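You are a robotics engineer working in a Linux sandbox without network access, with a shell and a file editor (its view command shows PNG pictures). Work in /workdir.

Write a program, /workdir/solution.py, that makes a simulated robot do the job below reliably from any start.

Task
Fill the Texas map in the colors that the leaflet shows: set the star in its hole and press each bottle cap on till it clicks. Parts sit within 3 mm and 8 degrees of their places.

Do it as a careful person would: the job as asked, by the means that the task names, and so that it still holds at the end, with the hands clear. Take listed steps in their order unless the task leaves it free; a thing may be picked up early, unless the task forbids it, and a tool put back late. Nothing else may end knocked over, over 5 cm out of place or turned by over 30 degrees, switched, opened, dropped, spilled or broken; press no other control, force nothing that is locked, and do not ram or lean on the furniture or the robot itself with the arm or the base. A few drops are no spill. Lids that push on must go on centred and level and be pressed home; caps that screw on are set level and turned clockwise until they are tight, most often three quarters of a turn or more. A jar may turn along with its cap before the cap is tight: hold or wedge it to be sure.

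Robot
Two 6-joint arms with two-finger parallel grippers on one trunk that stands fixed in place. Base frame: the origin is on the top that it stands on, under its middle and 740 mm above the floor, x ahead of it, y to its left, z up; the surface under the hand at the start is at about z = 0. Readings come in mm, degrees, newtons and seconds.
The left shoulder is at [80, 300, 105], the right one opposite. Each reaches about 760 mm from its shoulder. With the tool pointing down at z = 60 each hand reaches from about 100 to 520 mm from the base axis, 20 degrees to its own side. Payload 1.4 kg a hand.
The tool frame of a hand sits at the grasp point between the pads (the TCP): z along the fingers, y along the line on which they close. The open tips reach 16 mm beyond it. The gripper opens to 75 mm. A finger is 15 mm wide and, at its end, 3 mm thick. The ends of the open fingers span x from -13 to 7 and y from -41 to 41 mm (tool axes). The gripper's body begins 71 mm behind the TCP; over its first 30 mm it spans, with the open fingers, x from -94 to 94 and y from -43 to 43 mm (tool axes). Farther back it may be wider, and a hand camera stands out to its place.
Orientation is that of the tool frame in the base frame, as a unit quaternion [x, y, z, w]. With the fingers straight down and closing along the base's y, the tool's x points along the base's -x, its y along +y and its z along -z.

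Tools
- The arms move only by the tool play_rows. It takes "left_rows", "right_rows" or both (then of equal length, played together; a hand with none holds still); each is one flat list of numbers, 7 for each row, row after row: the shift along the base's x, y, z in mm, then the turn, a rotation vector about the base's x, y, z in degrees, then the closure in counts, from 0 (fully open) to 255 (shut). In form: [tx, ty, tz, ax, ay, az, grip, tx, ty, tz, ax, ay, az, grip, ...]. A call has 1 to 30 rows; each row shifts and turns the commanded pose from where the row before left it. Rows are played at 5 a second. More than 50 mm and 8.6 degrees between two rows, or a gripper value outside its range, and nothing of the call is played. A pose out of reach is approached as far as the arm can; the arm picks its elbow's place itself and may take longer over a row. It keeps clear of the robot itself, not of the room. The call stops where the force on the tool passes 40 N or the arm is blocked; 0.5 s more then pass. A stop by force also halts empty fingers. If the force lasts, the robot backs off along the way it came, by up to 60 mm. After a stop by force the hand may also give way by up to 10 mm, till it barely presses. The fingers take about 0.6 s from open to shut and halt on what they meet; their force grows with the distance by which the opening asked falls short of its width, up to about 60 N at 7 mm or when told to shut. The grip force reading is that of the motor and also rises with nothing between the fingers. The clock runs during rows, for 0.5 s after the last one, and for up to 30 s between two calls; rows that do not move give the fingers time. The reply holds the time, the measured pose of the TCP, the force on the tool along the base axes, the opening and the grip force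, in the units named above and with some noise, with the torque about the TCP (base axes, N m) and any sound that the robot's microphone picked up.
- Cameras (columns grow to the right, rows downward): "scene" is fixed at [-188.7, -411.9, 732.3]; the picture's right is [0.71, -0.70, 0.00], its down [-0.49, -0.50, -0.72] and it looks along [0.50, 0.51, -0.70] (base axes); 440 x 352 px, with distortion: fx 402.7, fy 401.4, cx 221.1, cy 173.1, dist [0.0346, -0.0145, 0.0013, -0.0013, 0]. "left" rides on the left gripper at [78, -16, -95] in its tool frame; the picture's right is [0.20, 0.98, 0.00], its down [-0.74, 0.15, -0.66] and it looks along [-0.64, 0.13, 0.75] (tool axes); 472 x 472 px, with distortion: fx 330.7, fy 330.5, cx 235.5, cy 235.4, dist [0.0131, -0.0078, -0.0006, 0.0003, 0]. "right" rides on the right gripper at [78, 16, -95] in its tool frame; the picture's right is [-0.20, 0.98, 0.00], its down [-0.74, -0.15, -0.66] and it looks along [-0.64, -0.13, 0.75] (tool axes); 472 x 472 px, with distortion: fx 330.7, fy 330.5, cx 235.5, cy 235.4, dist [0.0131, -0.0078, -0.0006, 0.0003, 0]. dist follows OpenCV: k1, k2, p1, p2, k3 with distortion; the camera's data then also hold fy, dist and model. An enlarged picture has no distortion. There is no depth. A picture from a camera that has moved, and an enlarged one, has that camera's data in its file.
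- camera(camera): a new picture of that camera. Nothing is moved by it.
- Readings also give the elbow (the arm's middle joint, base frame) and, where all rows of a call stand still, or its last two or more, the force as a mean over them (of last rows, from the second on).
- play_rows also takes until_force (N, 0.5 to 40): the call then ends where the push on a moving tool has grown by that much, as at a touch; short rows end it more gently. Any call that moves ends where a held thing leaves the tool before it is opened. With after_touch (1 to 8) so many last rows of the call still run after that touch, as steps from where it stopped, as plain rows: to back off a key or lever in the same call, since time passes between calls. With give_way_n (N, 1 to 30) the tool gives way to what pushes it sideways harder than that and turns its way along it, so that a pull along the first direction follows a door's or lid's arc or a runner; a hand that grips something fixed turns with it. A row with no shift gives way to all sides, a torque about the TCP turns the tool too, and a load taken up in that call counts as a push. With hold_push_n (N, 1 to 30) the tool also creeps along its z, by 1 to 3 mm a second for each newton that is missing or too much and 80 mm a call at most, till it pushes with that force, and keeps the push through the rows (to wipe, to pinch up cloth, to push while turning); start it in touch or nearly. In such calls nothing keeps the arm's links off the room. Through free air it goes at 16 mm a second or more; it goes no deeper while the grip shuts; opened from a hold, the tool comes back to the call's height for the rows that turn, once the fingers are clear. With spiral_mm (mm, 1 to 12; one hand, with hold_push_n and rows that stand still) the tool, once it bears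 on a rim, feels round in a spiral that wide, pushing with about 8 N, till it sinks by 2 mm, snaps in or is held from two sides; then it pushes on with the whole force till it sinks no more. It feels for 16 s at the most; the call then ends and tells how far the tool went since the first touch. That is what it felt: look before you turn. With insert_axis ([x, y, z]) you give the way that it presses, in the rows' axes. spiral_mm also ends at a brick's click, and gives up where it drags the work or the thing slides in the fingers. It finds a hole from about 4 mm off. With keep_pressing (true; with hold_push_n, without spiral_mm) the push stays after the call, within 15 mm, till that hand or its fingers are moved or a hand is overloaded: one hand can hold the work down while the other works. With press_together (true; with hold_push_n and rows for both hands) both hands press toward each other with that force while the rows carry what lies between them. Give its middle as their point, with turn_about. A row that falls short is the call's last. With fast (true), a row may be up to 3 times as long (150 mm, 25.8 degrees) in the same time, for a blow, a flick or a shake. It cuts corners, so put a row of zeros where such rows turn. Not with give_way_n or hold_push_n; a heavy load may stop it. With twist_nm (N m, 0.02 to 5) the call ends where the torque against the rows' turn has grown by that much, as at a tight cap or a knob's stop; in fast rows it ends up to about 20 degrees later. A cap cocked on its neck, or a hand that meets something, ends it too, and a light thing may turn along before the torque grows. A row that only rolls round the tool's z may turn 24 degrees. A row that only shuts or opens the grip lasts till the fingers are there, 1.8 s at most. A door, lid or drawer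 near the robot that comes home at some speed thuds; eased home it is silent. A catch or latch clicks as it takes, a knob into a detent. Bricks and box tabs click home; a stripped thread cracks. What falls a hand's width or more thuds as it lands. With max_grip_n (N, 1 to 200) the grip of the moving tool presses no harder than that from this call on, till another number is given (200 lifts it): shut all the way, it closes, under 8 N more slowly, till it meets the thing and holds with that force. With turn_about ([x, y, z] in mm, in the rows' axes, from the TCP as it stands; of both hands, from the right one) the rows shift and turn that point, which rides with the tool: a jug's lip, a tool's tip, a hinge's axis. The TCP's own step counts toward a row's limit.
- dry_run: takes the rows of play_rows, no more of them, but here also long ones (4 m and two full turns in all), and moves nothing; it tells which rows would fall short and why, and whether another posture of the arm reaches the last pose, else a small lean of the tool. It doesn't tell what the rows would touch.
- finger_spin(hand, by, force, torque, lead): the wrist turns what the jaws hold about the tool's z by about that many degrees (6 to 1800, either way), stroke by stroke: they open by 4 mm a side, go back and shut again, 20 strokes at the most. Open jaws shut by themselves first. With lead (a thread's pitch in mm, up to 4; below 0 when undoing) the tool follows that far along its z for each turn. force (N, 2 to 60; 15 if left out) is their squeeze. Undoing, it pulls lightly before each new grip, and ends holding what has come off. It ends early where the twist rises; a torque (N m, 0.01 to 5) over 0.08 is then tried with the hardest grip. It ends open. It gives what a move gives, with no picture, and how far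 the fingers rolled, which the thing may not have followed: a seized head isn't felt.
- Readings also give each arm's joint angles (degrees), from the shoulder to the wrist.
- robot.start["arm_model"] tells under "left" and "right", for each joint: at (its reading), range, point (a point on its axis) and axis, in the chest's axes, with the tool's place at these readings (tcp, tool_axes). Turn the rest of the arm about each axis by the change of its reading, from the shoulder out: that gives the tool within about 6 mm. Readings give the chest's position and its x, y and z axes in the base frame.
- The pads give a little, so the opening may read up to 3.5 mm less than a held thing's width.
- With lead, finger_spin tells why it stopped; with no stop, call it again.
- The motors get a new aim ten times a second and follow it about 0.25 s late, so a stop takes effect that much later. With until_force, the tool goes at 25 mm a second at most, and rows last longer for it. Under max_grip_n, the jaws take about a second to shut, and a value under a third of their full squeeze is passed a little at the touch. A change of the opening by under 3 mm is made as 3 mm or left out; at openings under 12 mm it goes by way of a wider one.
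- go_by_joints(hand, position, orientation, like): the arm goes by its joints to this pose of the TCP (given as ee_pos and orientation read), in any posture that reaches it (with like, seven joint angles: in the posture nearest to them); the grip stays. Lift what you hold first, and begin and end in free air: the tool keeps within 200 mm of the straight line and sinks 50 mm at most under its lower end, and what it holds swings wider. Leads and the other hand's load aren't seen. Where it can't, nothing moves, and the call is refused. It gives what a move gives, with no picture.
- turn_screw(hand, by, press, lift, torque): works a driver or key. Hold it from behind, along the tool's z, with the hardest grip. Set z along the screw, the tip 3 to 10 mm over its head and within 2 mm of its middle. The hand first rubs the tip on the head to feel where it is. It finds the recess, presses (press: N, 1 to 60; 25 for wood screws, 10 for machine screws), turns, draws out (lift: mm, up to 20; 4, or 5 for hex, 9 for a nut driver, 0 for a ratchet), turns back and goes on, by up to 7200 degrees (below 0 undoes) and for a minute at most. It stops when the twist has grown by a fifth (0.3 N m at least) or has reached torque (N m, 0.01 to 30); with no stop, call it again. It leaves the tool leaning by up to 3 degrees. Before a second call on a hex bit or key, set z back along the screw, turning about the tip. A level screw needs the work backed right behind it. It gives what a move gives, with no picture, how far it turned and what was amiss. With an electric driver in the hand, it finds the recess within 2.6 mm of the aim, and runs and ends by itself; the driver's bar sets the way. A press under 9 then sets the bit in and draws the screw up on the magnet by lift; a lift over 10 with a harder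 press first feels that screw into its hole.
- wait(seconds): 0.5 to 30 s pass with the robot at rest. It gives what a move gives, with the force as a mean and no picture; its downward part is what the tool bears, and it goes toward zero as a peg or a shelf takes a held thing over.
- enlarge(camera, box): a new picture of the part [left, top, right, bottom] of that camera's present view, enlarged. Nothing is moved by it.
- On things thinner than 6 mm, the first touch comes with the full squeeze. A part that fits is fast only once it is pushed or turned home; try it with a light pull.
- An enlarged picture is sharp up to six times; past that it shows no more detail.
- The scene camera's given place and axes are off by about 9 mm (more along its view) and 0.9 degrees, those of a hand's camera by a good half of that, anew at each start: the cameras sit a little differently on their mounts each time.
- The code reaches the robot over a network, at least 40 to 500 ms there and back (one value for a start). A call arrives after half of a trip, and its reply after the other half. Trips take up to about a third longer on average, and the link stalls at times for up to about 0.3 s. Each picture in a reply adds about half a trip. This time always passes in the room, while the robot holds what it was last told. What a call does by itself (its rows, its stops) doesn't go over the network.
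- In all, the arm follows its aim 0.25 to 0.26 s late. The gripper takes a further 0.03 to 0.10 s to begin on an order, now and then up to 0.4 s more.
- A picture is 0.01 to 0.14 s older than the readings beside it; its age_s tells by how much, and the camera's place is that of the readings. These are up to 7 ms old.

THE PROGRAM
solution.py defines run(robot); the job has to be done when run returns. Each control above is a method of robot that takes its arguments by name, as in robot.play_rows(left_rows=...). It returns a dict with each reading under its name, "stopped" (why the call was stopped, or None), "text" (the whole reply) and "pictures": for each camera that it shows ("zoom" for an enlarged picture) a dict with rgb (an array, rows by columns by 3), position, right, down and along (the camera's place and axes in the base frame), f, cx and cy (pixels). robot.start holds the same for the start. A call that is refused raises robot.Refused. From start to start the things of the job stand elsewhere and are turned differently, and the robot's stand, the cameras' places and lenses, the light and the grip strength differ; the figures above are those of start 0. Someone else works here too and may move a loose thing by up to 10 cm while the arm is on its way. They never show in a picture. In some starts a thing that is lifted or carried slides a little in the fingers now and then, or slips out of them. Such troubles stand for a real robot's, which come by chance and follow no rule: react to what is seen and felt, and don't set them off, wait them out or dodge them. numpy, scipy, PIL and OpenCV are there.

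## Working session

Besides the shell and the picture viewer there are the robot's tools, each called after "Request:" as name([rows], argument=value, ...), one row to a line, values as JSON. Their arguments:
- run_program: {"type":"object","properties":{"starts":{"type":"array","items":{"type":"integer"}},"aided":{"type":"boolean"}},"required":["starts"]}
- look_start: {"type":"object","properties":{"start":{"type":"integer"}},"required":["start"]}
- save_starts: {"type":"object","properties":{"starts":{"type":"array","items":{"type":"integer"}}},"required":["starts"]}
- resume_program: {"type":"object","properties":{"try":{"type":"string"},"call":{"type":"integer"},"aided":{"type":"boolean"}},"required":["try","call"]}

Start 0 reads:
clock: 0.0
left_ee_pos: [398.3, 297.7, 131.6]
left_orientation: [-0.001, 1.0, -0.002, 0.0]
left_contact_force: [-1.0, 0.2, 0.2]
left_torque: [0.0, 0.0, -0.01]
left_width: 75.0
left_grasp_force: 0.1
left_joint angles: [0.3, 25.0, 0.0, 72.5, 82.5, 89.8, 0.4]
left_elbow: [191.0, 298.8, 344.1]
right_ee_pos: [399.3, -297.9, 130.3]
right_orientation: [0.001, 1.0, 0.002, 0.003]
right_contact_force: [0.2, -0.5, 0.4]
right_torque: [0.0, -0.01, 0.01]
right_width: 75.0
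right_grasp_force: 0.1
right_joint angles: [0.2, 24.9, 0.0, 72.9, 81.9, 89.8, 0.3]
right_elbow: [191.0, -300.1, 344.8]
chest position: [-0.1, 0.1, 104.9]
chest axes: [[1.0, 0.0, 0.0], [0.0, 1.0, 0.0], [0.0, 0.0, 1.0]]
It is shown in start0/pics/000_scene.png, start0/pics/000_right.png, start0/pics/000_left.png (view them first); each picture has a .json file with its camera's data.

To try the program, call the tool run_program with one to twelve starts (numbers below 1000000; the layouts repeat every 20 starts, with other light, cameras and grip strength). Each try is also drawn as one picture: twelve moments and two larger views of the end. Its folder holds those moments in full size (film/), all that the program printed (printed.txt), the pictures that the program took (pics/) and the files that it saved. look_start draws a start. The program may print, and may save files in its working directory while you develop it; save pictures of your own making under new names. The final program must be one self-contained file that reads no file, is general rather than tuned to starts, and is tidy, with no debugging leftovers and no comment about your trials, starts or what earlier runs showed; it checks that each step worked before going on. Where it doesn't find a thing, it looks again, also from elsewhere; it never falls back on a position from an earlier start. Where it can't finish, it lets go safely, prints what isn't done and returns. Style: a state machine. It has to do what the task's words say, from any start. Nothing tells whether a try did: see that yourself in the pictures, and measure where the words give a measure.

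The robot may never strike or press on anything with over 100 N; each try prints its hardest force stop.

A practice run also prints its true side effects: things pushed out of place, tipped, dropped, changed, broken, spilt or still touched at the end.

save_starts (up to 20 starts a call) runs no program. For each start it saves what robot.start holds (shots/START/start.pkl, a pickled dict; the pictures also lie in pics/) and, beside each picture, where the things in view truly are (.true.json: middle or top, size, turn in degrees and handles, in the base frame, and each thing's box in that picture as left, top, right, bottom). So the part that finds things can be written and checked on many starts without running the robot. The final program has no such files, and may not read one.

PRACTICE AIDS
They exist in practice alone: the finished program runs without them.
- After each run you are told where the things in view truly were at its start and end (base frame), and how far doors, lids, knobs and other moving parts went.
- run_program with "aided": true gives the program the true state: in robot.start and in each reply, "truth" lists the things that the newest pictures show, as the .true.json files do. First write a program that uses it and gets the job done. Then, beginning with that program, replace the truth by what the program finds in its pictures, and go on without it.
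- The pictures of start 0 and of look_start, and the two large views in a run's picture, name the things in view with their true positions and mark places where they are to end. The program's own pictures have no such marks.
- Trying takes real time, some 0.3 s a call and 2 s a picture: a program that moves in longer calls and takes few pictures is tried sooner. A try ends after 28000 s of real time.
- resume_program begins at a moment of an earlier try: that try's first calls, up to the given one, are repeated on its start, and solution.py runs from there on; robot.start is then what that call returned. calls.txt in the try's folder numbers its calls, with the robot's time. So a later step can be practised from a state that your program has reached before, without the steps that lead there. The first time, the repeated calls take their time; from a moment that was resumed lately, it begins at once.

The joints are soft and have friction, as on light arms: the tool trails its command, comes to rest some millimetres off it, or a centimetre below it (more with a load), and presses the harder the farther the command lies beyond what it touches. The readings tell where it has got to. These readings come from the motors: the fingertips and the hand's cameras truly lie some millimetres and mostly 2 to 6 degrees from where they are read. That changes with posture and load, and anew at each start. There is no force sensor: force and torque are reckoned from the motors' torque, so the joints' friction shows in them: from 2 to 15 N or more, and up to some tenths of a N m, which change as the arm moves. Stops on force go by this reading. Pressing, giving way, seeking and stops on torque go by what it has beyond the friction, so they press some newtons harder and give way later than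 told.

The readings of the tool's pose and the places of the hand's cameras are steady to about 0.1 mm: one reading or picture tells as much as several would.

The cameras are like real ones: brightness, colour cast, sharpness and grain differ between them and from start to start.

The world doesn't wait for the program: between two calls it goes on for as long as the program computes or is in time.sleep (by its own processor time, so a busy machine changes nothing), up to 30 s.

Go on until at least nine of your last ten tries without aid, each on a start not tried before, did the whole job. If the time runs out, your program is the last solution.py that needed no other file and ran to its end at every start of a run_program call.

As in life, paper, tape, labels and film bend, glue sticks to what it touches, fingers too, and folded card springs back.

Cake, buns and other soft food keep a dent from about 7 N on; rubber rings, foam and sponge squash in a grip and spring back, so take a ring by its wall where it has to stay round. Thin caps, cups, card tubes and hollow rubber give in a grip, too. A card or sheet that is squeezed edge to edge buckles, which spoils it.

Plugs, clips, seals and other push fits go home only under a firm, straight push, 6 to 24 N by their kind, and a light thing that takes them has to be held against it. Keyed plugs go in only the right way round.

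```bash
cd /workdir; ls -laR . | head -50; cat start0/pics/*.json; python3 -V; nproc; free -g
```

```text
.:
total 16
drwxr-xr-x  4 agent agent 4096 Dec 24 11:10 .
drwxr-xr-x 22 root  root  4096 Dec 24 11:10 ..
drwxr-xr-x  2 agent agent 4096 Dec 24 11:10 pics
drwxr-xr-x  3 agent agent 4096 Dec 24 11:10 start0

./pics:
total 8
drwxr-xr-x 2 agent agent 4096 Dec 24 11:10 .
drwxr-xr-x 4 agent agent 4096 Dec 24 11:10 ..

./start0:
total 12
drwxr-xr-x 3 agent agent 4096 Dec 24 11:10 .
drwxr-xr-x 4 agent agent 4096 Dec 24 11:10 ..
drwxr-xr-x 2 agent agent 4096 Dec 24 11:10 pics

./start0/pics:
total 864
drwxr-xr-x 2 agent agent   4096 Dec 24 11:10 .
drwxr-xr-x 3 agent agent   4096 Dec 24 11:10 ..
-rw-r--r-- 1 agent agent    273 Jan  1  1970 000_left.json
-rw-r--r-- 1 agent agent 298478 Jan  1  1970 000_left.png
-rw-r--r-- 1 agent agent    275 Jan  1  1970 000_right.json
-rw-r--r-- 1 agent agent 284639 Jan  1  1970 000_right.png
-rw-r--r-- 1 agent agent    275 Jan  1  1970 000_scene.json
-rw-r--r-- 1 agent agent 275135 Jan  1  1970 000_scene.png
{"position": [319.7, 281.7, 226.3], "right": [-0.2039, 0.979, -0.0037], "down": [0.7365, 0.1559, 0.6583], "along": [0.645, 0.1315, -0.7527], "f": 330.7, "cx": 235.5, "cy": 235.4, "fy": 330.5, "dist": [0.0131, -0.0078, -0.0006, 0.0003, 0], "model": "radial", "age_s": 0.018}{"position": [321.4, -282.7, 224.3], "right": [0.2045, 0.9789, 0.0048], "down": [0.733, -0.1563, 0.6619], "along": [0.6487, -0.1318, -0.7495], "f": 330.7, "cx": 235.5, "cy": 235.4, "fy": 330.5, "dist": [0.0131, -0.0078, -0.0006, 0.0003, 0], "model": "radial", "age_s": 0.024}{"position": [-188.7, -411.9, 732.3], "right": [0.7102, -0.704, 0.0], "down": [-0.4921, -0.4964, -0.7152], "along": [0.5035, 0.5079, -0.6989], "f": 402.7, "cx": 221.1, "cy": 173.1, "fy": 401.4, "dist":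 [0.0346, -0.0145, 0.0013, -0.0013, 0], "model": "radial", "age_s": 0.099}Python 3.13.15
2
               total        used        free      shared  buff/cache   available
Mem:               3           0           3           0           0           3
Swap:              0           0           0
```

View /workdir/start0/pics/000_scene.png

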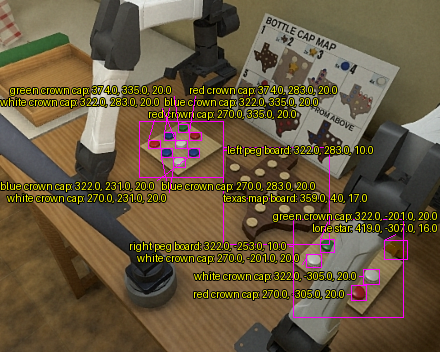

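View /workdir/start0/pics/000_right.png

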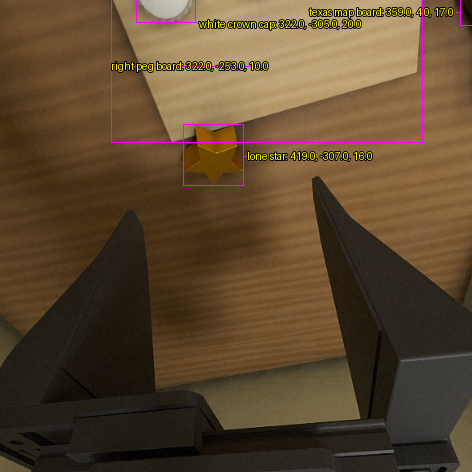

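View /workdir/start0/pics/000_left.png

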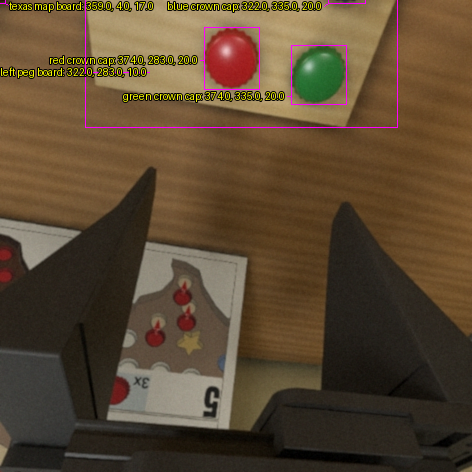

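Request:
save_starts(starts=[0,1,2,3,4,5,6,7,8,9,10,11,12,13,14,15,16,17,18,19])

```text
shots/0: start.pkl, pics/000_scene.true.json, pics/000_right.true.json, pics/000_left.true.json
shots/1: start.pkl, pics/000_scene.true.json, pics/000_right.true.json, pics/000_left.true.json
shots/2: start.pkl, pics/000_scene.true.json, pics/000_right.true.json, pics/000_left.true.json
shots/3: start.pkl, pics/000_scene.true.json, pics/000_right.true.json, pics/000_left.true.json
shots/4: start.pkl, pics/000_scene.true.json, pics/000_right.true.json, pics/000_left.true.json
shots/5: start.pkl, pics/000_scene.true.json, pics/000_right.true.json, pics/000_left.true.json
shots/6: start.pkl, pics/000_scene.true.json, pics/000_right.true.json, pics/000_left.true.json
shots/7: start.pkl, pics/000_scene.true.json, pics/000_right.true.json, pics/000_left.true.json
shots/8: start.pkl, pics/000_scene.true.json, pics/000_right.true.json, pics/000_left.true.json
shots/9: start.pkl, pics/000_scene.true.json, pics/000_right.true.json, pics/000_left.true.json
shots/10: start.pkl, pics/000_scene.true.json, pics/000_right.true.json, pics/000_left.true.json
shots/11: start.pkl, pics/000_scene.true.json, pics/000_right.true.json, pics/000_left.true.json
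shots/12: start.pkl, pics/000_scene.true.json, pics/000_right.true.json, pics/000_left.true.json
shots/13: start.pkl, pics/000_scene.true.json, pics/000_right.true.json, pics/000_left.true.json
shots/14: start.pkl, pics/000_scene.true.json, pics/000_right.true.json, pics/000_left.true.json
shots/15: start.pkl, pics/000_scene.true.json, pics/000_right.true.json, pics/000_left.true.json
shots/16: start.pkl, pics/000_scene.true.json, pics/000_right.true.json, pics/000_left.true.json
shots/17: start.pkl, pics/000_scene.true.json, pics/000_right.true.json, pics/000_left.true.json
shots/18: start.pkl, pics/000_scene.true.json, pics/000_right.true.json, pics/000_left.true.json
shots/19: start.pkl, pics/000_scene.true.json, pics/000_right.true.json, pics/000_left.true.json
```

Request:
look_start(start=1)

```text
clock: 0.0
left_ee_pos: [398.3, 297.7, 135.2]
left_orientation: [-0.001, 1.0, -0.002, 0.0]
left_contact_force: [-0.3, -0.6, 0.1]
left_torque: [-0.01, 0.0, 0.01]
left_width: 75.0
left_grasp_force: 0.0
left_joint angles: [0.3, 25.1, 0.0, 71.5, 83.4, 89.8, 0.4]
left_elbow: [192.0, 299.2, 344.1]
right_ee_pos: [399.4, -297.8, 130.9]
right_orientation: [0.001, 1.0, 0.002, 0.003]
right_contact_force: [-0.6, -0.6, -0.1]
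right_torque: [-0.01, 0.03, 0.02]
right_width: 75.0
right_grasp_force: 0.1
right_joint angles: [0.2, 24.9, 0.0, 72.7, 82.1, 89.8, 0.3]
right_elbow: [190.9, -298.8, 343.9]
chest position: [0.1, -0.1, 105.0]
chest axes: [[1.0, 0.0, 0.0], [0.0, 1.0, 0.0], [0.0, 0.0, 1.0]]
pictures: runs/002_start1/pics/000_scene.png, runs/002_start1/pics/000_right.png, runs/002_start1/pics/000_left.png
```

```bash
cd /workdir; ls shots/0 shots/0/pics; cat shots/0/pics/000_scene.true.json; echo; python3 -c "
import pickle
d=pickle.load(open('shots/0/start.pkl','rb'))
for k,v in d.items():
    if k=='pictures':
        for c,p in v.items(): print(c,{a:(b if a!='rgb' else b.shape) for a,b in p.items()})
    else: print(k,':',v)
"; python3 -c "import cv2,scipy,numpy,PIL;print(cv2.__version__,scipy.__version__,numpy.__version__,PIL.__version__)"; pip list 2>/dev/null
```

```text
shots/0:
pics
start.pkl

shots/0/pics:
000_left.json
000_left.png
000_left.true.json
000_right.json
000_right.png
000_right.true.json
000_scene.json
000_scene.png
000_scene.true.json
{"time_s": 0.0, "things": [{"name": "texas map board", "centre": [359.0, 4.0, 17.0], "size": [299.0, 283.0, 34.0], "yaw": -87.0, "tilt": 0, "foot_top_z": [0.0, 35.0], "box": [223, 147, 329, 244]}, {"name": "lone star", "centre": [419.0, -307.0, 16.0], "size": [42.0, 40.0, 20.0], "yaw": -42.0, "tilt": 22, "foot_top_z": [-4.0, 36.0], "box": [384, 240, 407, 259]}, {"name": "red crown cap", "centre": [270.0, 335.0, 20.0], "size": [30.0, 30.0, 6.0], "yaw": -90.0, "tilt": 0, "foot_top_z": [17.0, 23.0], "box": [148, 140, 160, 148]}, {"name": "blue crown cap", "centre": [270.0, 283.0, 20.0], "size": [30.0, 30.0, 6.0], "yaw": -90.0, "tilt": 0, "foot_top_z": [17.0, 23.0], "box": [161, 148, 172, 157]}, {"name": "white crown cap", "centre": [270.0, 231.0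, 20.0], "size": [30.0, 30.0, 6.0], "yaw": -90.0, "tilt": 0, "foot_top_z": [17.0, 23.0], "box": [173, 157, 185, 167]}, {"name": "blue crown cap", "centre": [322.0, 335.0, 20.0], "size": [30.0, 30.0, 6.0], "yaw": -90.0, "tilt": 0, "foot_top_z": [17.0, 23.0], "box": [164, 132, 175, 140]}, {"name": "white crown cap", "centre": [322.0, 283.0, 20.0], "size": [30.0, 30.0, 6.0], "yaw": -90.0, "tilt": 0, "foot_top_z": [17.0, 23.0], "box": [175, 140, 187, 148]}, {"name": "blue crown cap", "centre": [322.0, 231.0, 20.0], "size": [30.0, 30.0, 6.0], "yaw": -90.0, "tilt": 0, "foot_top_z": [17.0, 23.0], "box": [188, 148, 199, 157]}, {"name": "red crown cap", "centre": [374.0, 283.0, 20.0], "size": [30.0, 30.0, 6.0], "yaw": -90.0, "tilt": 0, "foot_top_z": [17.0, 23.0], "box": [189, 132, 201, 140]}, {"name": "white crown cap", "centre": [270.0, -201.0, 20.0], "size": [30.0, 30.0, 6.0], "yaw": -90.0, "tilt": 0, "foot_top_z": [17.0, 23.0], "box": [306, 254, 321, 267]}, {"name": "red crown cap", "centre": [270.0, -305.0, 20.0], "size": [30.0, 30.0, 6.0], "yaw": -90.0, "tilt": 0, "foot_top_z": [17.0, 23.0], "box": [351, 285, 366, 300]}, {"name": "white crown cap", "centre": [322.0, -305.0, 20.0], "size": [30.0, 30.0, 6.0], "yaw": -90.0, "tilt": 0, "foot_top_z": [17.0, 23.0], "box": [363, 269, 379, 284]}, {"name": "green crown cap", "centre": [374.0, 335.0, 20.0], "size": [30.0, 30.0, 6.0], "yaw": -90.0, "tilt": 0, "foot_top_z": [17.0, 23.0], "box": [178, 124, 188, 132]}, {"name": "left peg board", "centre": [322.0, 283.0, 10.0], "size": [164.0, 164.0, 20.0], "yaw": -90.0, "tilt": 0, "foot_top_z": [0.0, 21.0], "box": [139, 121, 223, 177]}, {"name": "right peg board", "centre": [322.0, -253.0, 10.0], "size": [164.0, 164.0, 20.0], "yaw": -90.0, "tilt": 0, "foot_top_z": [0.0, 21.0], "box": [293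, 219, 403, 317]}, {"name": "green crown cap", "centre": [322.0, -201.0, 20.0], "size": [30.0, 30.0, 6.0], "yaw": -90.0, "tilt": 0, "foot_top_z": [17.0, 23.0], "box": [320, 239, 334, 252]}]}
stopped : None
text : clock: 0.0
left_ee_pos: [398.3, 297.7, 131.6]
left_orientation: [-0.001, 1.0, -0.002, 0.0]
left_contact_force: [-1.0, 0.2, 0.2]
left_torque: [0.0, 0.0, -0.01]
left_width: 75.0
left_grasp_force: 0.1
left_joint angles: [0.3, 25.0, 0.0, 72.5, 82.5, 89.8, 0.4]
left_elbow: [191.0, 298.8, 344.1]
right_ee_pos: [399.3, -297.9, 130.3]
right_orientation: [0.001, 1.0, 0.002, 0.003]
right_contact_force: [0.2, -0.5, 0.4]
right_torque: [0.0, -0.01, 0.01]
right_width: 75.0
right_grasp_force: 0.1
right_joint angles: [0.2, 24.9, 0.0, 72.9, 81.9, 89.8, 0.3]
right_elbow: [191.0, -300.1, 344.8]
chest position: [-0.1, 0.1, 104.9]
chest axes: [[1.0, 0.0, 0.0], [0.0, 1.0, 0.0], [0.0, 0.0, 1.0]]
clock : 0.0
left_ee_pos : [398.3, 297.7, 131.6]
left_orientation : [-0.001, 1.0, -0.002, 0.0]
left_contact_force : [-1.0, 0.2, 0.2]
left_torque : [0.0, 0.0, -0.01]
left_width : 75.0
left_grasp_force : 0.1
left_joint angles : [0.3, 25.0, 0.0, 72.5, 82.5, 89.8, 0.4]
left_elbow : [191.0, 298.8, 344.1]
right_ee_pos : [399.3, -297.9, 130.3]
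right_orientation : [0.001, 1.0, 0.002, 0.003]
right_contact_force : [0.2, -0.5, 0.4]
right_torque : [0.0, -0.01, 0.01]
right_width : 75.0
right_grasp_force : 0.1
right_joint angles : [0.2, 24.9, 0.0, 72.9, 81.9, 89.8, 0.3]
right_elbow : [191.0, -300.1, 344.8]
chest position : [-0.1, 0.1, 104.9]
chest axes : [[1.0, 0.0, 0.0], [0.0, 1.0, 0.0], [0.0, 0.0, 1.0]]
scene {'position': array([-188.7, -411.9,  732.3]), 'right': array([ 0.7102, -0.704 ,  0.    ]), 'down': array([-0.4921, -0.4964, -0.7152]), 'along': array([ 0.5035,  0.5079, -0.6989]), 'f': 402.7, 'cx': 221.1, 'cy': 173.1, 'fy': 401.4, 'dist': array([ 0.0346, -0.0145,  0.0013, -0.0013,  0.    ]), 'model': 'radial', 'age_s': 0.099, 'rgb': (352, 440, 3)}
right {'position': array([ 321.4, -282.7,  224.3]), 'right': array([0.2045, 0.9789, 0.0048]), 'down': array([ 0.733 , -0.1563,  0.6619]), 'along': array([ 0.6487, -0.1318, -0.7495]), 'f': 330.7, 'cx': 235.5, 'cy': 235.4, 'fy': 330.5, 'dist': array([ 0.0131, -0.0078, -0.0006,  0.0003,  0.    ]), 'model': 'radial', 'age_s': 0.024, 'rgb': (472, 472, 3)}
left {'position': array([319.7, 281.7, 226.3]), 'right': array([-0.2039,  0.979 , -0.0037]), 'down': array([0.7365, 0.1559, 0.6583]), 'along': array([ 0.645 ,  0.1315, -0.7527]), 'f': 330.7, 'cx': 235.5, 'cy': 235.4, 'fy': 330.5, 'dist': array([ 0.0131, -0.0078, -0.0006,  0.0003,  0.    ]), 'model': 'radial', 'age_s': 0.018, 'rgb': (472, 472, 3)}
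arm_model : {'left': {'at': [0.28, 24.97, 0.0, 72.5, 82.51, 89.84, 0.37], 'range': [[-148.0, 173.0], [-88.0, 118.0], [0.0, 0.0], [2.0, 175.0], [-88.0, 88.0], [2.0, 178.0], [-118.0, 118.0]], 'point': [[60.0, 300.0, -40.9], [80.0, 299.9, 0.0], [80.0, 299.9, 0.0], [191.4, 299.3, 239.4], [442.1, 298.1, 267.0], [481.7, 298.0, 193.0], [442.2, 298.1, 157.7]], 'axis': [[0.0, 0.0, -1.0], [0.0048, 1.0, 0.0], [0.0, 0.0, 0.0], [0.0048, 1.0, 0.0], [0.0048, 1.0, 0.0], [1.0, -0.0048, 0.0005], [-0.0005, 0.0029, 1.0]], 'slides': [False, False, False, False, False, False, False], 'tcp': [398.3, 297.6, 26.7], 'tool_axes': [[-1.0, -0.0016, -0.0005], [-0.0016, 1.0, -0.0029], [0.0005, -0.0029, -1.0]]}, 'right': {'at': [0.21, 24.88, 0.0, 72.89, 81.91, 89.79, 0.29], 'range': [[-148.0, 173.0], [-88.0, 118.0], [0.0, 0.0], [2.0, 175.0], [-88.0, 88.0], [2.0, 178.0], [-118.0, 118.0]], 'point': [[60.0, -300.0, -40.9], [80.0, -299.9, 0.0], [80.0, -299.9, 0.0], [191.1, -299.5, 239.5], [442.0, -298.6, 265.8], [481.9, -298.5, 192.1], [442.6, -298.5, 156.5]], 'axis': [[0.0, 0.0, 1.0], [-0.0036, 1.0, 0.0], [0.0, 0.0, 0.0], [-0.0036, 1.0, 0.0], [-0.0036, 1.0, 0.0], [-1.0, -0.0036, -0.0056], [0.0056, 0.0037, -1.0]], 'slides': [False, False, False, False, False, False, False], 'tcp': [399.3, -297.9, 25.3], 'tool_axes': [[-1.0, 0.0014, -0.0056], [0.0014, 1.0, 0.0037], [0.0056, 0.0037, -1.0]]}}
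4.12.0 1.16.1 2.3.5 12.3.0
```

```bash
cd /workdir; mkdir -p v; python3 -c "
from PIL import Image
for k in range(0,20,6):
    W=Image.new('RGB',(660*3,528*2))
    for i in range(6):
        if k+i<20:
            W.paste(Image.open(f'shots/{k+i}/pics/000_scene.png').resize((660,528),Image.LANCZOS),((i%3)*660,(i//3)*528))
    W.save(f'v/scenes{k}.png')
"
```

```text
(no output)
```

View /workdir/v/scenes0.png

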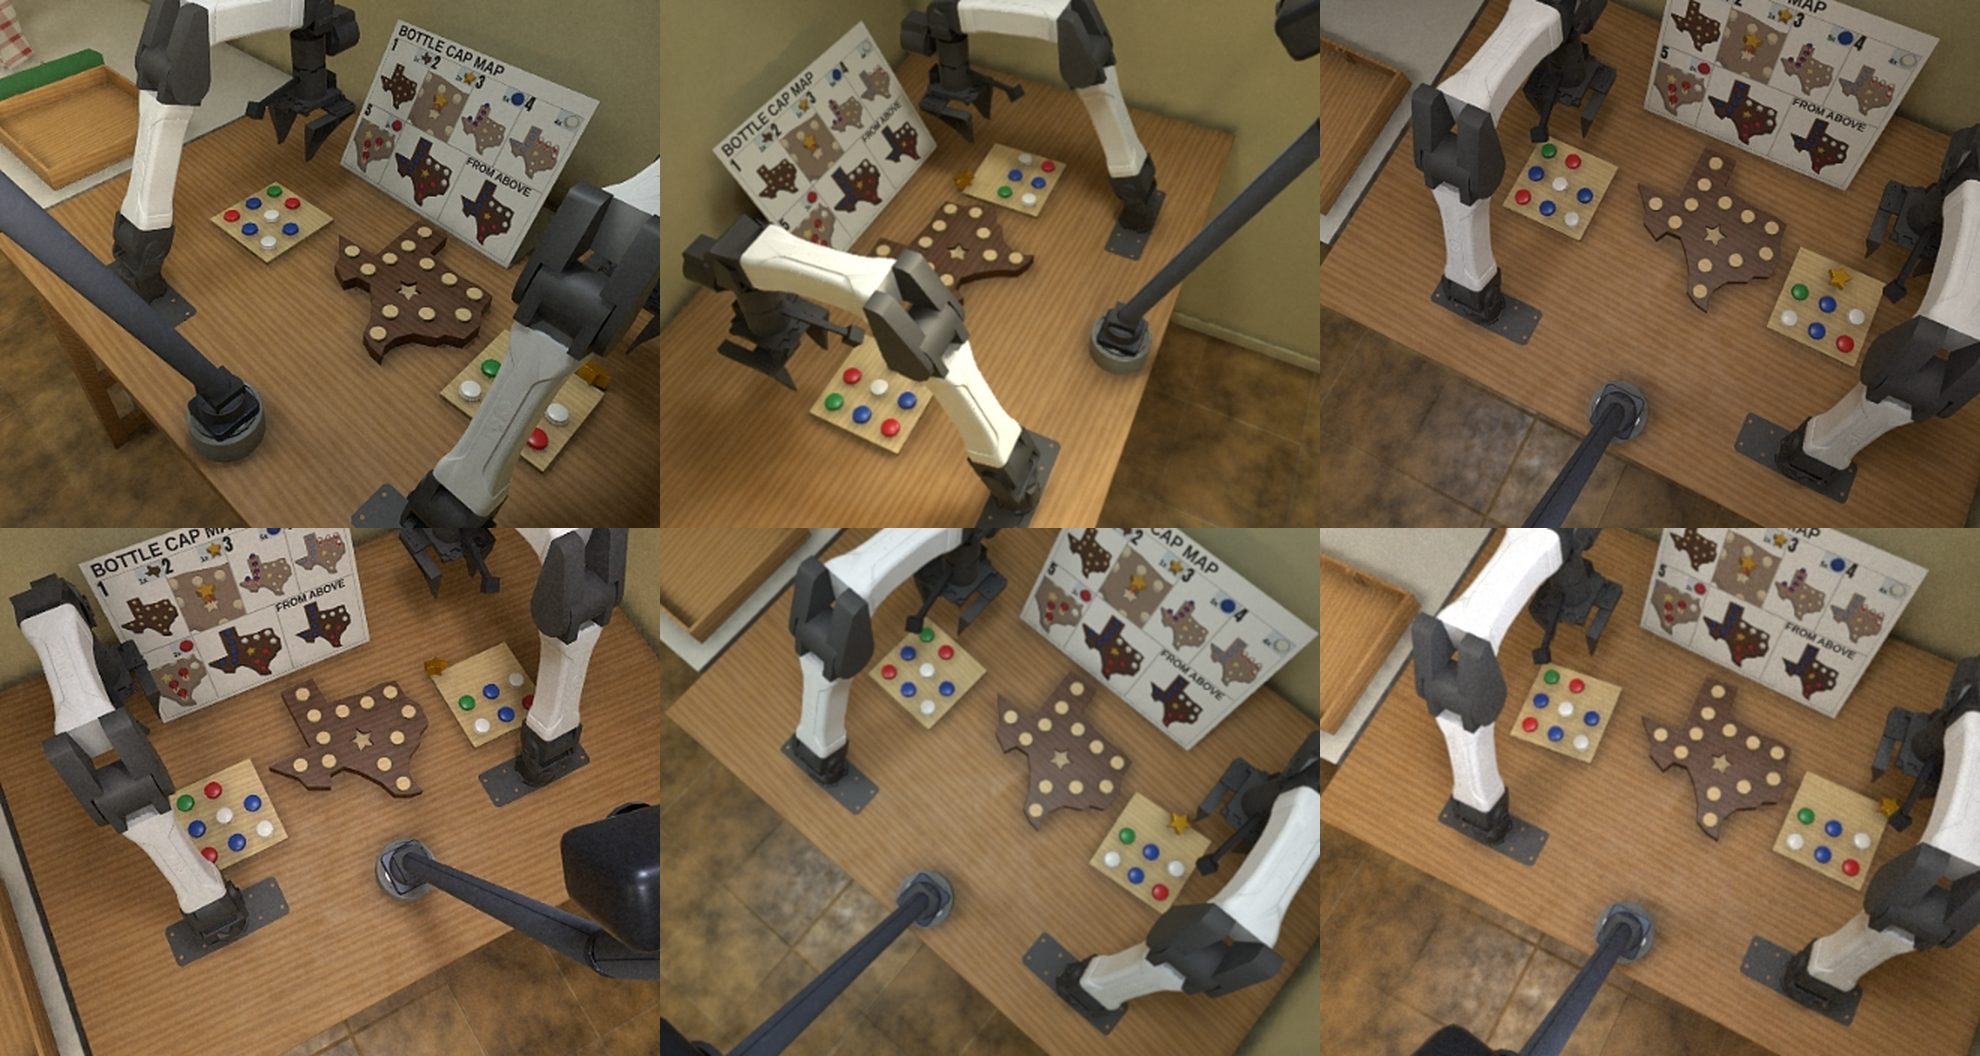

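```bash
cd /workdir; python3 -c "
import json,pickle
for s in range(20):
    th={}
    for c in ['scene','left','right']:
        for t in json.load(open(f'shots/{s}/pics/000_{c}.true.json'))['things']:
            th[(t['name'],tuple(t['centre']))]=t
    d=pickle.load(open(f'shots/{s}/start.pkl','rb'))
    print('---',s,d['left_ee_pos'],d['right_ee_pos'],d['chest position'],d['pictures']['scene']['position'],d['pictures']['scene']['f'],d['pictures']['left']['f'], d['pictures']['scene']['rgb'].shape,d['pictures']['left']['rgb'].shape)
    caps=[]
    for k,t in sorted(th.items()):
        if 'cap' in k[0]: caps.append((k[0][0],int(k[1][0]),int(k[1][1])))
        else: print('  ',t['name'],t['centre'],t['size'],t['yaw'],t['tilt'],t['foot_top_z'])
    print('  ',caps)
"
```

```text
--- 0 [398.3, 297.7, 131.6] [399.3, -297.9, 130.3] [-0.1, 0.1, 104.9] [-188.7 -411.9  732.3] 402.7 330.7 (352, 440, 3) (472, 472, 3)
   left peg board [322.0, 283.0, 10.0] [164.0, 164.0, 20.0] -90.0 0 [0.0, 21.0]
   lone star [419.0, -307.0, 16.0] [42.0, 40.0, 20.0] -42.0 22 [-4.0, 36.0]
   right peg board [322.0, -253.0, 10.0] [164.0, 164.0, 20.0] -90.0 0 [0.0, 21.0]
   texas map board [359.0, 4.0, 17.0] [299.0, 283.0, 34.0] -87.0 0 [0.0, 35.0]
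   [('b', 270, 283), ('b', 322, 231), ('b', 322, 335), ('g', 322, -201), ('g', 374, 335), ('r', 270, -305), ('r', 270, 335), ('r', 374, 283), ('w', 270, -201), ('w', 270, 231), ('w', 322, -305), ('w', 322, 283)]
--- 1 [398.3, 297.7, 135.2] [399.4, -297.8, 130.9] [0.1, -0.1, 105.0] [ -78.7  685.  1050.4] 473.3 330.7 (352, 440, 3) (472, 472, 3)
   left peg board [328.0, 240.0, 10.0] [164.0, 164.0, 20.0] -91.0 0 [0.0, 21.0]
   lone star [412.0, -251.0, 19.0] [42.0, 40.0, 20.0] 138.0 25 [-3.0, 40.0]
   right peg board [322.0, -303.0, 10.0] [164.0, 164.0, 20.0] -90.0 0 [0.0, 21.0]
   texas map board [345.0, -42.0, 17.0] [299.0, 283.0, 34.0] -90.0 0 [0.0, 35.0]
   [('b', 270, -303), ('b', 276, 241), ('b', 322, -303), ('b', 329, 292), ('g', 322, -251), ('g', 381, 291), ('r', 270, -355), ('r', 277, 293), ('r', 380, 239), ('w', 270, -251), ('w', 322, -355), ('w', 328, 240)]
--- 2 [399.9, 297.7, 111.8] [398.7, -298.1, 130.8] [-0.2, -0.1, 104.8] [ 59.5 -46.4 974.9] 360.2 330.7 (352, 440, 3) (472, 472, 3)
   left peg board [322.0, 283.0, 10.0] [164.0, 164.0, 20.0] -90.0 0 [0.0, 21.0]
   lone star [376.0, -253.0, 22.0] [42.0, 40.0, 20.0] -90.0 0 [12.0, 32.0]
   texas map board [362.0, 3.0, 17.0] [299.0, 283.0, 34.0] -92.0 0 [0.0, 35.0]
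   [('b', 270, -253), ('b', 270, 283), ('b', 322, -253), ('b', 322, 231), ('b', 322, 335), ('g', 374, 335), ('r', 270, -305), ('r', 270, 335), ('r', 374, 283), ('w', 270, -201), ('w', 270, 231), ('w', 322, -305), ('w', 322, 283)]
--- 3 [399.9, 297.9, 116.4] [397.3, -298.0, 131.1] [0.3, -0.1, 104.9] [-75.3 184.1 966.5] 376.4 330.7 (352, 440, 3) (472, 472, 3)
   lone star [313.0, -234.0, 18.0] [42.0, 40.0, 20.0] 21.0 30 [-4.0, 40.0]
   texas map board [250.0, -20.0, 17.0] [299.0, 283.0, 34.0] -90.0 0 [0.0, 35.0]
   [('b', 170, -303), ('b', 170, 233), ('b', 222, -303), ('b', 222, 181), ('b', 222, 285), ('g', 222, -251), ('g', 274, 285), ('r', 170, -355), ('r', 170, 285), ('r', 274, 233), ('w', 170, -251), ('w', 170, 181), ('w', 222, -355), ('w', 222, 233)]
--- 4 [400.3, 298.1, 110.2] [399.6, -298.4, 130.8] [0.0, -0.0, 105.0] [114.7 -58.8 995.3] 350.8 330.7 (352, 440, 3) (472, 472, 3)
   left peg board [324.0, 285.0, 10.0] [164.0, 164.0, 20.0] -93.0 0 [0.0, 21.0]
   lone star [402.0, -264.0, 22.0] [42.0, 40.0, 20.0] 128.0 0 [12.0, 32.0]
   texas map board [364.0, 2.0, 17.0] [299.0, 283.0, 34.0] -88.0 0 [0.0, 35.0]
   [('b', 273, 287), ('b', 278, -263), ('b', 322, 233), ('b', 327, 337), ('b', 330, -258), ('g', 379, 334), ('r', 275, 339), ('r', 283, -315), ('r', 376, 282), ('w', 270, 235), ('w', 273, -212), ('w', 324, 285), ('w', 335, -310)]
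--- 5 [397.6, 298.1, 132.8] [397.2, -298.0, 131.4] [-0.1, -0.1, 105.0] [ 30.2 -57.8 987.7] 370.5 330.7 (352, 440, 3) (472, 472, 3)
   left peg board [316.0, 284.0, 10.0] [164.0, 164.0, 20.0] -85.0 0 [0.0, 21.0]
   lone star [399.0, -327.0, 22.0] [42.0, 40.0, 20.0] -172.0 0 [12.0, 32.0]
   texas map board [352.0, 1.0, 17.0] [299.0, 283.0, 34.0] -89.0 0 [0.0, 35.0]
   [('b', 264, 279), ('b', 270, -253), ('b', 311, 336), ('b', 321, 232), ('b', 322, -253), ('g', 363, 341), ('r', 259, 331), ('r', 270, -305), ('r', 368, 289), ('w', 269, 228), ('w', 270, -201), ('w', 316, 284), ('w', 322, -305)]
--- 6 [398.2, 298.1, 133.7] [399.5, -297.8, 130.5] [-0.1, 0.0, 105.2] [ -3.9 103.8 967.3] 335.8 330.7 (352, 440, 3) (472, 472, 3)
   lone star [340.0, -354.0, 22.0] [42.0, 40.0, 20.0] -138.0 0 [12.0, 32.0]
   texas map board [305.0, -13.0, 17.0] [299.0, 283.0, 34.0] 91.0 0 [0.0, 35.0]
   [('b', 220, -303), ('b', 220, 233), ('b', 272, -303), ('b', 272, 181), ('b', 272, 285), ('g', 272, -251), ('g', 324, 285), ('r', 220, -355), ('r', 220, 285), ('r', 324, 233), ('w', 220, -251), ('w', 220, 181), ('w', 272, -355), ('w', 272, 233)]
--- 7 [399.1, 297.8, 121.1] [398.6, -298.3, 130.6] [0.1, 0.0, 105.0] [-390.2  773.7 1386.9] 473.3 330.7 (352, 440, 3) (472, 472, 3)
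   left peg board [322.0, 283.0, 10.0] [164.0, 164.0, 20.0] -90.0 0 [0.0, 21.0]
   lone star [382.0, -219.0, 22.0] [42.0, 40.0, 20.0] 158.0 0 [12.0, 32.0]
   right peg board [324.0, -256.0, 10.0] [164.0, 164.0, 20.0] -92.0 0 [0.0, 21.0]
   texas map board [344.0, 7.0, 17.0] [299.0, 283.0, 34.0] -93.0 0 [0.0, 35.0]
   [('b', 270, 283), ('b', 272, -254), ('b', 322, 231), ('b', 322, 335), ('b', 324, -256), ('g', 374, 335), ('r', 270, 335), ('r', 271, -306), ('r', 374, 283), ('w', 274, -202), ('w', 322, 283), ('w', 323, -308)]
--- 8 [398.7, 297.5, 131.2] [397.8, -297.7, 131.0] [-0.1, 0.0, 104.9] [ 25.4  72.4 991.4] 350.4 330.7 (352, 440, 3) (472, 472, 3)
   lone star [338.0, -379.0, 22.0] [42.0, 40.0, 20.0] -160.0 0 [12.0, 32.0]
   texas map board [305.0, -23.0, 17.0] [299.0, 283.0, 34.0] -94.0 0 [0.0, 35.0]
   [('b', 220, -303), ('b', 220, 233), ('b', 272, -303), ('b', 272, 181), ('b', 272, 285), ('g', 272, -251), ('g', 324, 285), ('r', 220, -355), ('r', 220, 285), ('r', 324, 233), ('w', 220, -251), ('w', 220, 181), ('w', 272, -355), ('w', 272, 233)]
--- 9 [398.8, 297.4, 124.5] [399.8, -297.6, 130.6] [-0.0, 0.0, 105.0] [-24.5 527.9 754.1] 410.1 330.7 (352, 440, 3) (472, 472, 3)
   left peg board [323.0, 278.0, 10.0] [164.0, 164.0, 20.0] -99.0 0 [0.0, 21.0]
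   lone star [383.0, -196.0, 22.0] [42.0, 40.0, 20.0] 12.0 0 [12.0, 32.0]
   texas map board [345.0, 13.0, 17.0] [299.0, 283.0, 34.0] -90.0 0 [0.0, 35.0]
   [('b', 270, -253), ('b', 271, 286), ('b', 315, 226), ('b', 322, -253), ('b', 330, 329), ('g', 382, 321), ('r', 270, -305), ('r', 279, 337), ('r', 374, 270), ('w', 263, 234), ('w', 270, -201), ('w', 322, -305), ('w', 323, 278)]
--- 10 [398.7, 298.1, 134.6] [397.1, -297.7, 131.5] [0.1, 0.0, 104.9] [-26.4   9.3 949. ] 428.9 330.7 (352, 440, 3) (472, 472, 3)
   left peg board [323.0, 279.0, 10.0] [164.0, 164.0, 20.0] -95.0 0 [0.0, 21.0]
   lone star [392.0, -183.0, 22.0] [42.0, 40.0, 20.0] -34.0 0 [12.0, 32.0]
   texas map board [371.0, 18.0, 17.0] [299.0, 283.0, 34.0] -91.0 0 [0.0, 35.0]
   [('b', 270, -253), ('b', 271, 284), ('b', 318, 227), ('b', 322, -253), ('b', 327, 331), ('g', 379, 326), ('r', 270, -305), ('r', 275, 335), ('r', 374, 275), ('w', 266, 232), ('w', 270, -201), ('w', 322, -305), ('w', 323, 279)]
--- 11 [396.9, 297.7, 131.6] [398.8, -298.1, 130.8] [0.0, -0.0, 105.1] [  30.  -485.9  854.3] 362.4 330.7 (352, 440, 3) (472, 472, 3)
   left peg board [272.0, 233.0, 10.0] [164.0, 164.0, 20.0] -90.0 0 [0.0, 21.0]
   lone star [343.0, -320.0, 22.0] [42.0, 40.0, 20.0] 78.0 0 [12.0, 32.0]
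   right peg board [272.0, -303.0, 10.0] [164.0, 164.0, 20.0] -90.0 0 [0.0, 21.0]
   texas map board [300.0, -19.0, 17.0] [299.0, 283.0, 34.0] -92.0 0 [0.0, 35.0]
   [('b', 220, -303), ('b', 220, 233), ('b', 272, -303), ('b', 272, 181), ('b', 272, 285), ('g', 324, 285), ('r', 220, -355), ('r', 220, 285), ('r', 324, 233), ('w', 220, 181), ('w', 272, -355), ('w', 272, 233)]
--- 12 [399.0, 298.0, 123.8] [399.1, -298.0, 130.9] [0.1, 0.1, 104.9] [-54.9 -18.8 937.7] 410.0 330.7 (352, 440, 3) (472, 472, 3)
   left peg board [322.0, 283.0, 10.0] [164.0, 164.0, 20.0] -90.0 0 [0.0, 21.0]
   lone star [388.0, -288.0, 22.0] [42.0, 40.0, 20.0] 123.0 0 [12.0, 32.0]
   texas map board [362.0, 23.0, 17.0] [299.0, 283.0, 34.0] -92.0 0 [0.0, 35.0]
   [('b', 270, -253), ('b', 270, 283), ('b', 322, -253), ('b', 322, 231), ('b', 322, 335), ('g', 374, 335), ('r', 270, -305), ('r', 270, 335), ('r', 374, 283), ('w', 270, -201), ('w', 270, 231), ('w', 322, -305), ('w', 322, 283)]
--- 13 [398.4, 298.1, 132.2] [398.5, -297.8, 130.8] [0.1, 0.1, 104.9] [  65.7   13.  1001.2] 442.0 330.7 (352, 440, 3) (472, 472, 3)
   left peg board [322.0, 283.0, 10.0] [164.0, 164.0, 20.0] -90.0 0 [0.0, 21.0]
   lone star [417.0, -299.0, 17.0] [42.0, 40.0, 20.0] -26.0 21 [-2.0, 36.0]
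   texas map board [287.0, 17.0, 17.0] [299.0, 283.0, 34.0] -169.0 0 [0.0, 35.0]
   [('b', 270, -253), ('b', 270, 283), ('b', 322, -253), ('b', 322, 231), ('b', 322, 335), ('g', 374, 335), ('r', 270, -305), ('r', 270, 335), ('r', 374, 283), ('w', 270, -201), ('w', 270, 231), ('w', 322, -305), ('w', 322, 283)]
--- 14 [398.8, 297.4, 131.5] [397.1, -297.8, 131.1] [-0.2, -0.1, 105.2] [-83.4 765.6 968.9] 473.3 330.7 (352, 440, 3) (472, 472, 3)
   lone star [399.0, -286.0, 22.0] [42.0, 40.0, 20.0] -73.0 0 [12.0, 32.0]
   texas map board [346.0, -18.0, 17.0] [299.0, 283.0, 34.0] -91.0 0 [0.0, 35.0]
   [('b', 261, 239), ('b', 270, -303), ('b', 313, 292), ('b', 314, 188), ('b', 322, -303), ('g', 322, -251), ('g', 365, 292), ('r', 261, 291), ('r', 270, -355), ('r', 365, 240), ('w', 262, 187), ('w', 270, -251), ('w', 313, 240), ('w', 322, -355)]
--- 15 [398.8, 297.6, 124.0] [397.3, -298.3, 131.1] [0.1, -0.0, 105.0] [101.2 -15.8 993.9] 350.6 330.7 (352, 440, 3) (472, 472, 3)
   left peg board [319.0, 290.0, 10.0] [164.0, 164.0, 20.0] -89.0 0 [0.0, 21.0]
   lone star [387.0, -303.0, 22.0] [42.0, 40.0, 20.0] -177.0 0 [12.0, 32.0]
   texas map board [359.0, 22.0, 17.0] [299.0, 283.0, 34.0] -95.0 0 [0.0, 35.0]
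   [('b', 267, 289), ('b', 270, -253), ('b', 318, 342), ('b', 321, 238), ('b', 322, -253), ('g', 370, 344), ('r', 266, 341), ('r', 270, -305), ('r', 371, 292), ('w', 269, 237), ('w', 270, -201), ('w', 319, 290), ('w', 322, -305)]
--- 16 [398.9, 297.6, 129.9] [399.4, -297.7, 130.3] [-0.0, -0.1, 105.2] [139.9 -17.5 996. ] 361.2 330.7 (352, 440, 3) (472, 472, 3)
   left peg board [315.0, 285.0, 10.0] [164.0, 164.0, 20.0] -91.0 0 [0.0, 21.0]
   lone star [401.0, -259.0, 22.0] [42.0, 40.0, 20.0] -29.0 0 [12.0, 32.0]
   texas map board [372.0, -5.0, 17.0] [299.0, 283.0, 34.0] -91.0 0 [0.0, 35.0]
   [('b', 263, 286), ('b', 270, -253), ('b', 313, 233), ('b', 316, 337), ('b', 322, -253), ('g', 368, 335), ('r', 264, 338), ('r', 270, -305), ('r', 367, 283), ('w', 261, 234), ('w', 270, -201), ('w', 315, 285), ('w', 322, -305)]
--- 17 [399.7, 298.0, 117.1] [397.3, -298.2, 131.1] [0.1, -0.0, 104.9] [  53.6 -223.   975.6] 428.9 330.7 (352, 440, 3) (472, 472, 3)
   left peg board [270.0, 391.0, 10.0] [164.0, 164.0, 20.0] -86.0 0 [0.0, 21.0]
   lone star [363.0, -130.0, 18.0] [42.0, 40.0, 20.0] -159.0 26 [-2.0, 39.0]
   right peg board [272.0, -153.0, 10.0] [164.0, 164.0, 20.0] -90.0 0 [0.0, 21.0]
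   texas map board [293.0, 114.0, 17.0] [299.0, 283.0, 34.0] -84.0 0 [0.0, 35.0]
   [('b', 219, 387), ('b', 220, -153), ('b', 267, 443), ('b', 272, -153), ('b', 274, 339), ('g', 319, 446), ('r', 220, -205), ('r', 322, 394), ('w', 220, -101), ('w', 222, 335), ('w', 270, 391), ('w', 272, -205)]
--- 18 [398.9, 297.9, 124.4] [398.8, -297.5, 130.8] [0.1, -0.1, 105.0] [ 11.1  45.2 974.1] 352.9 330.7 (352, 440, 3) (472, 472, 3)
   lone star [365.0, -328.0, 18.0] [42.0, 40.0, 20.0] 140.0 22 [-2.0, 38.0]
   texas map board [315.0, -23.0, 17.0] [299.0, 283.0, 34.0] -93.0 0 [0.0, 35.0]
   [('b', 220, -303), ('b', 220, 233), ('b', 272, -303), ('b', 272, 181), ('b', 272, 285), ('g', 272, -251), ('g', 324, 285), ('r', 220, -355), ('r', 220, 285), ('r', 324, 233), ('w', 220, -251), ('w', 220, 181), ('w', 272, -355), ('w', 272, 233)]
--- 19 [398.0, 297.5, 137.9] [397.4, -297.9, 130.8] [0.1, -0.1, 105.1] [ 12.7 149.  973.4] 335.8 330.7 (352, 440, 3) (472, 472, 3)
   lone star [371.0, -340.0, 15.0] [42.0, 40.0, 20.0] -40.0 22 [-5.0, 35.0]
   texas map board [263.0, -37.0, 17.0] [299.0, 283.0, 34.0] 174.0 0 [0.0, 35.0]
   [('b', 220, -303), ('b', 224, 243), ('b', 272, -303), ('b', 272, 188), ('b', 280, 291), ('g', 272, -251), ('g', 332, 287), ('r', 220, -355), ('r', 228, 295), ('r', 328, 235), ('w', 220, -251), ('w', 220, 192), ('w', 272, -355), ('w', 276, 239)]
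```

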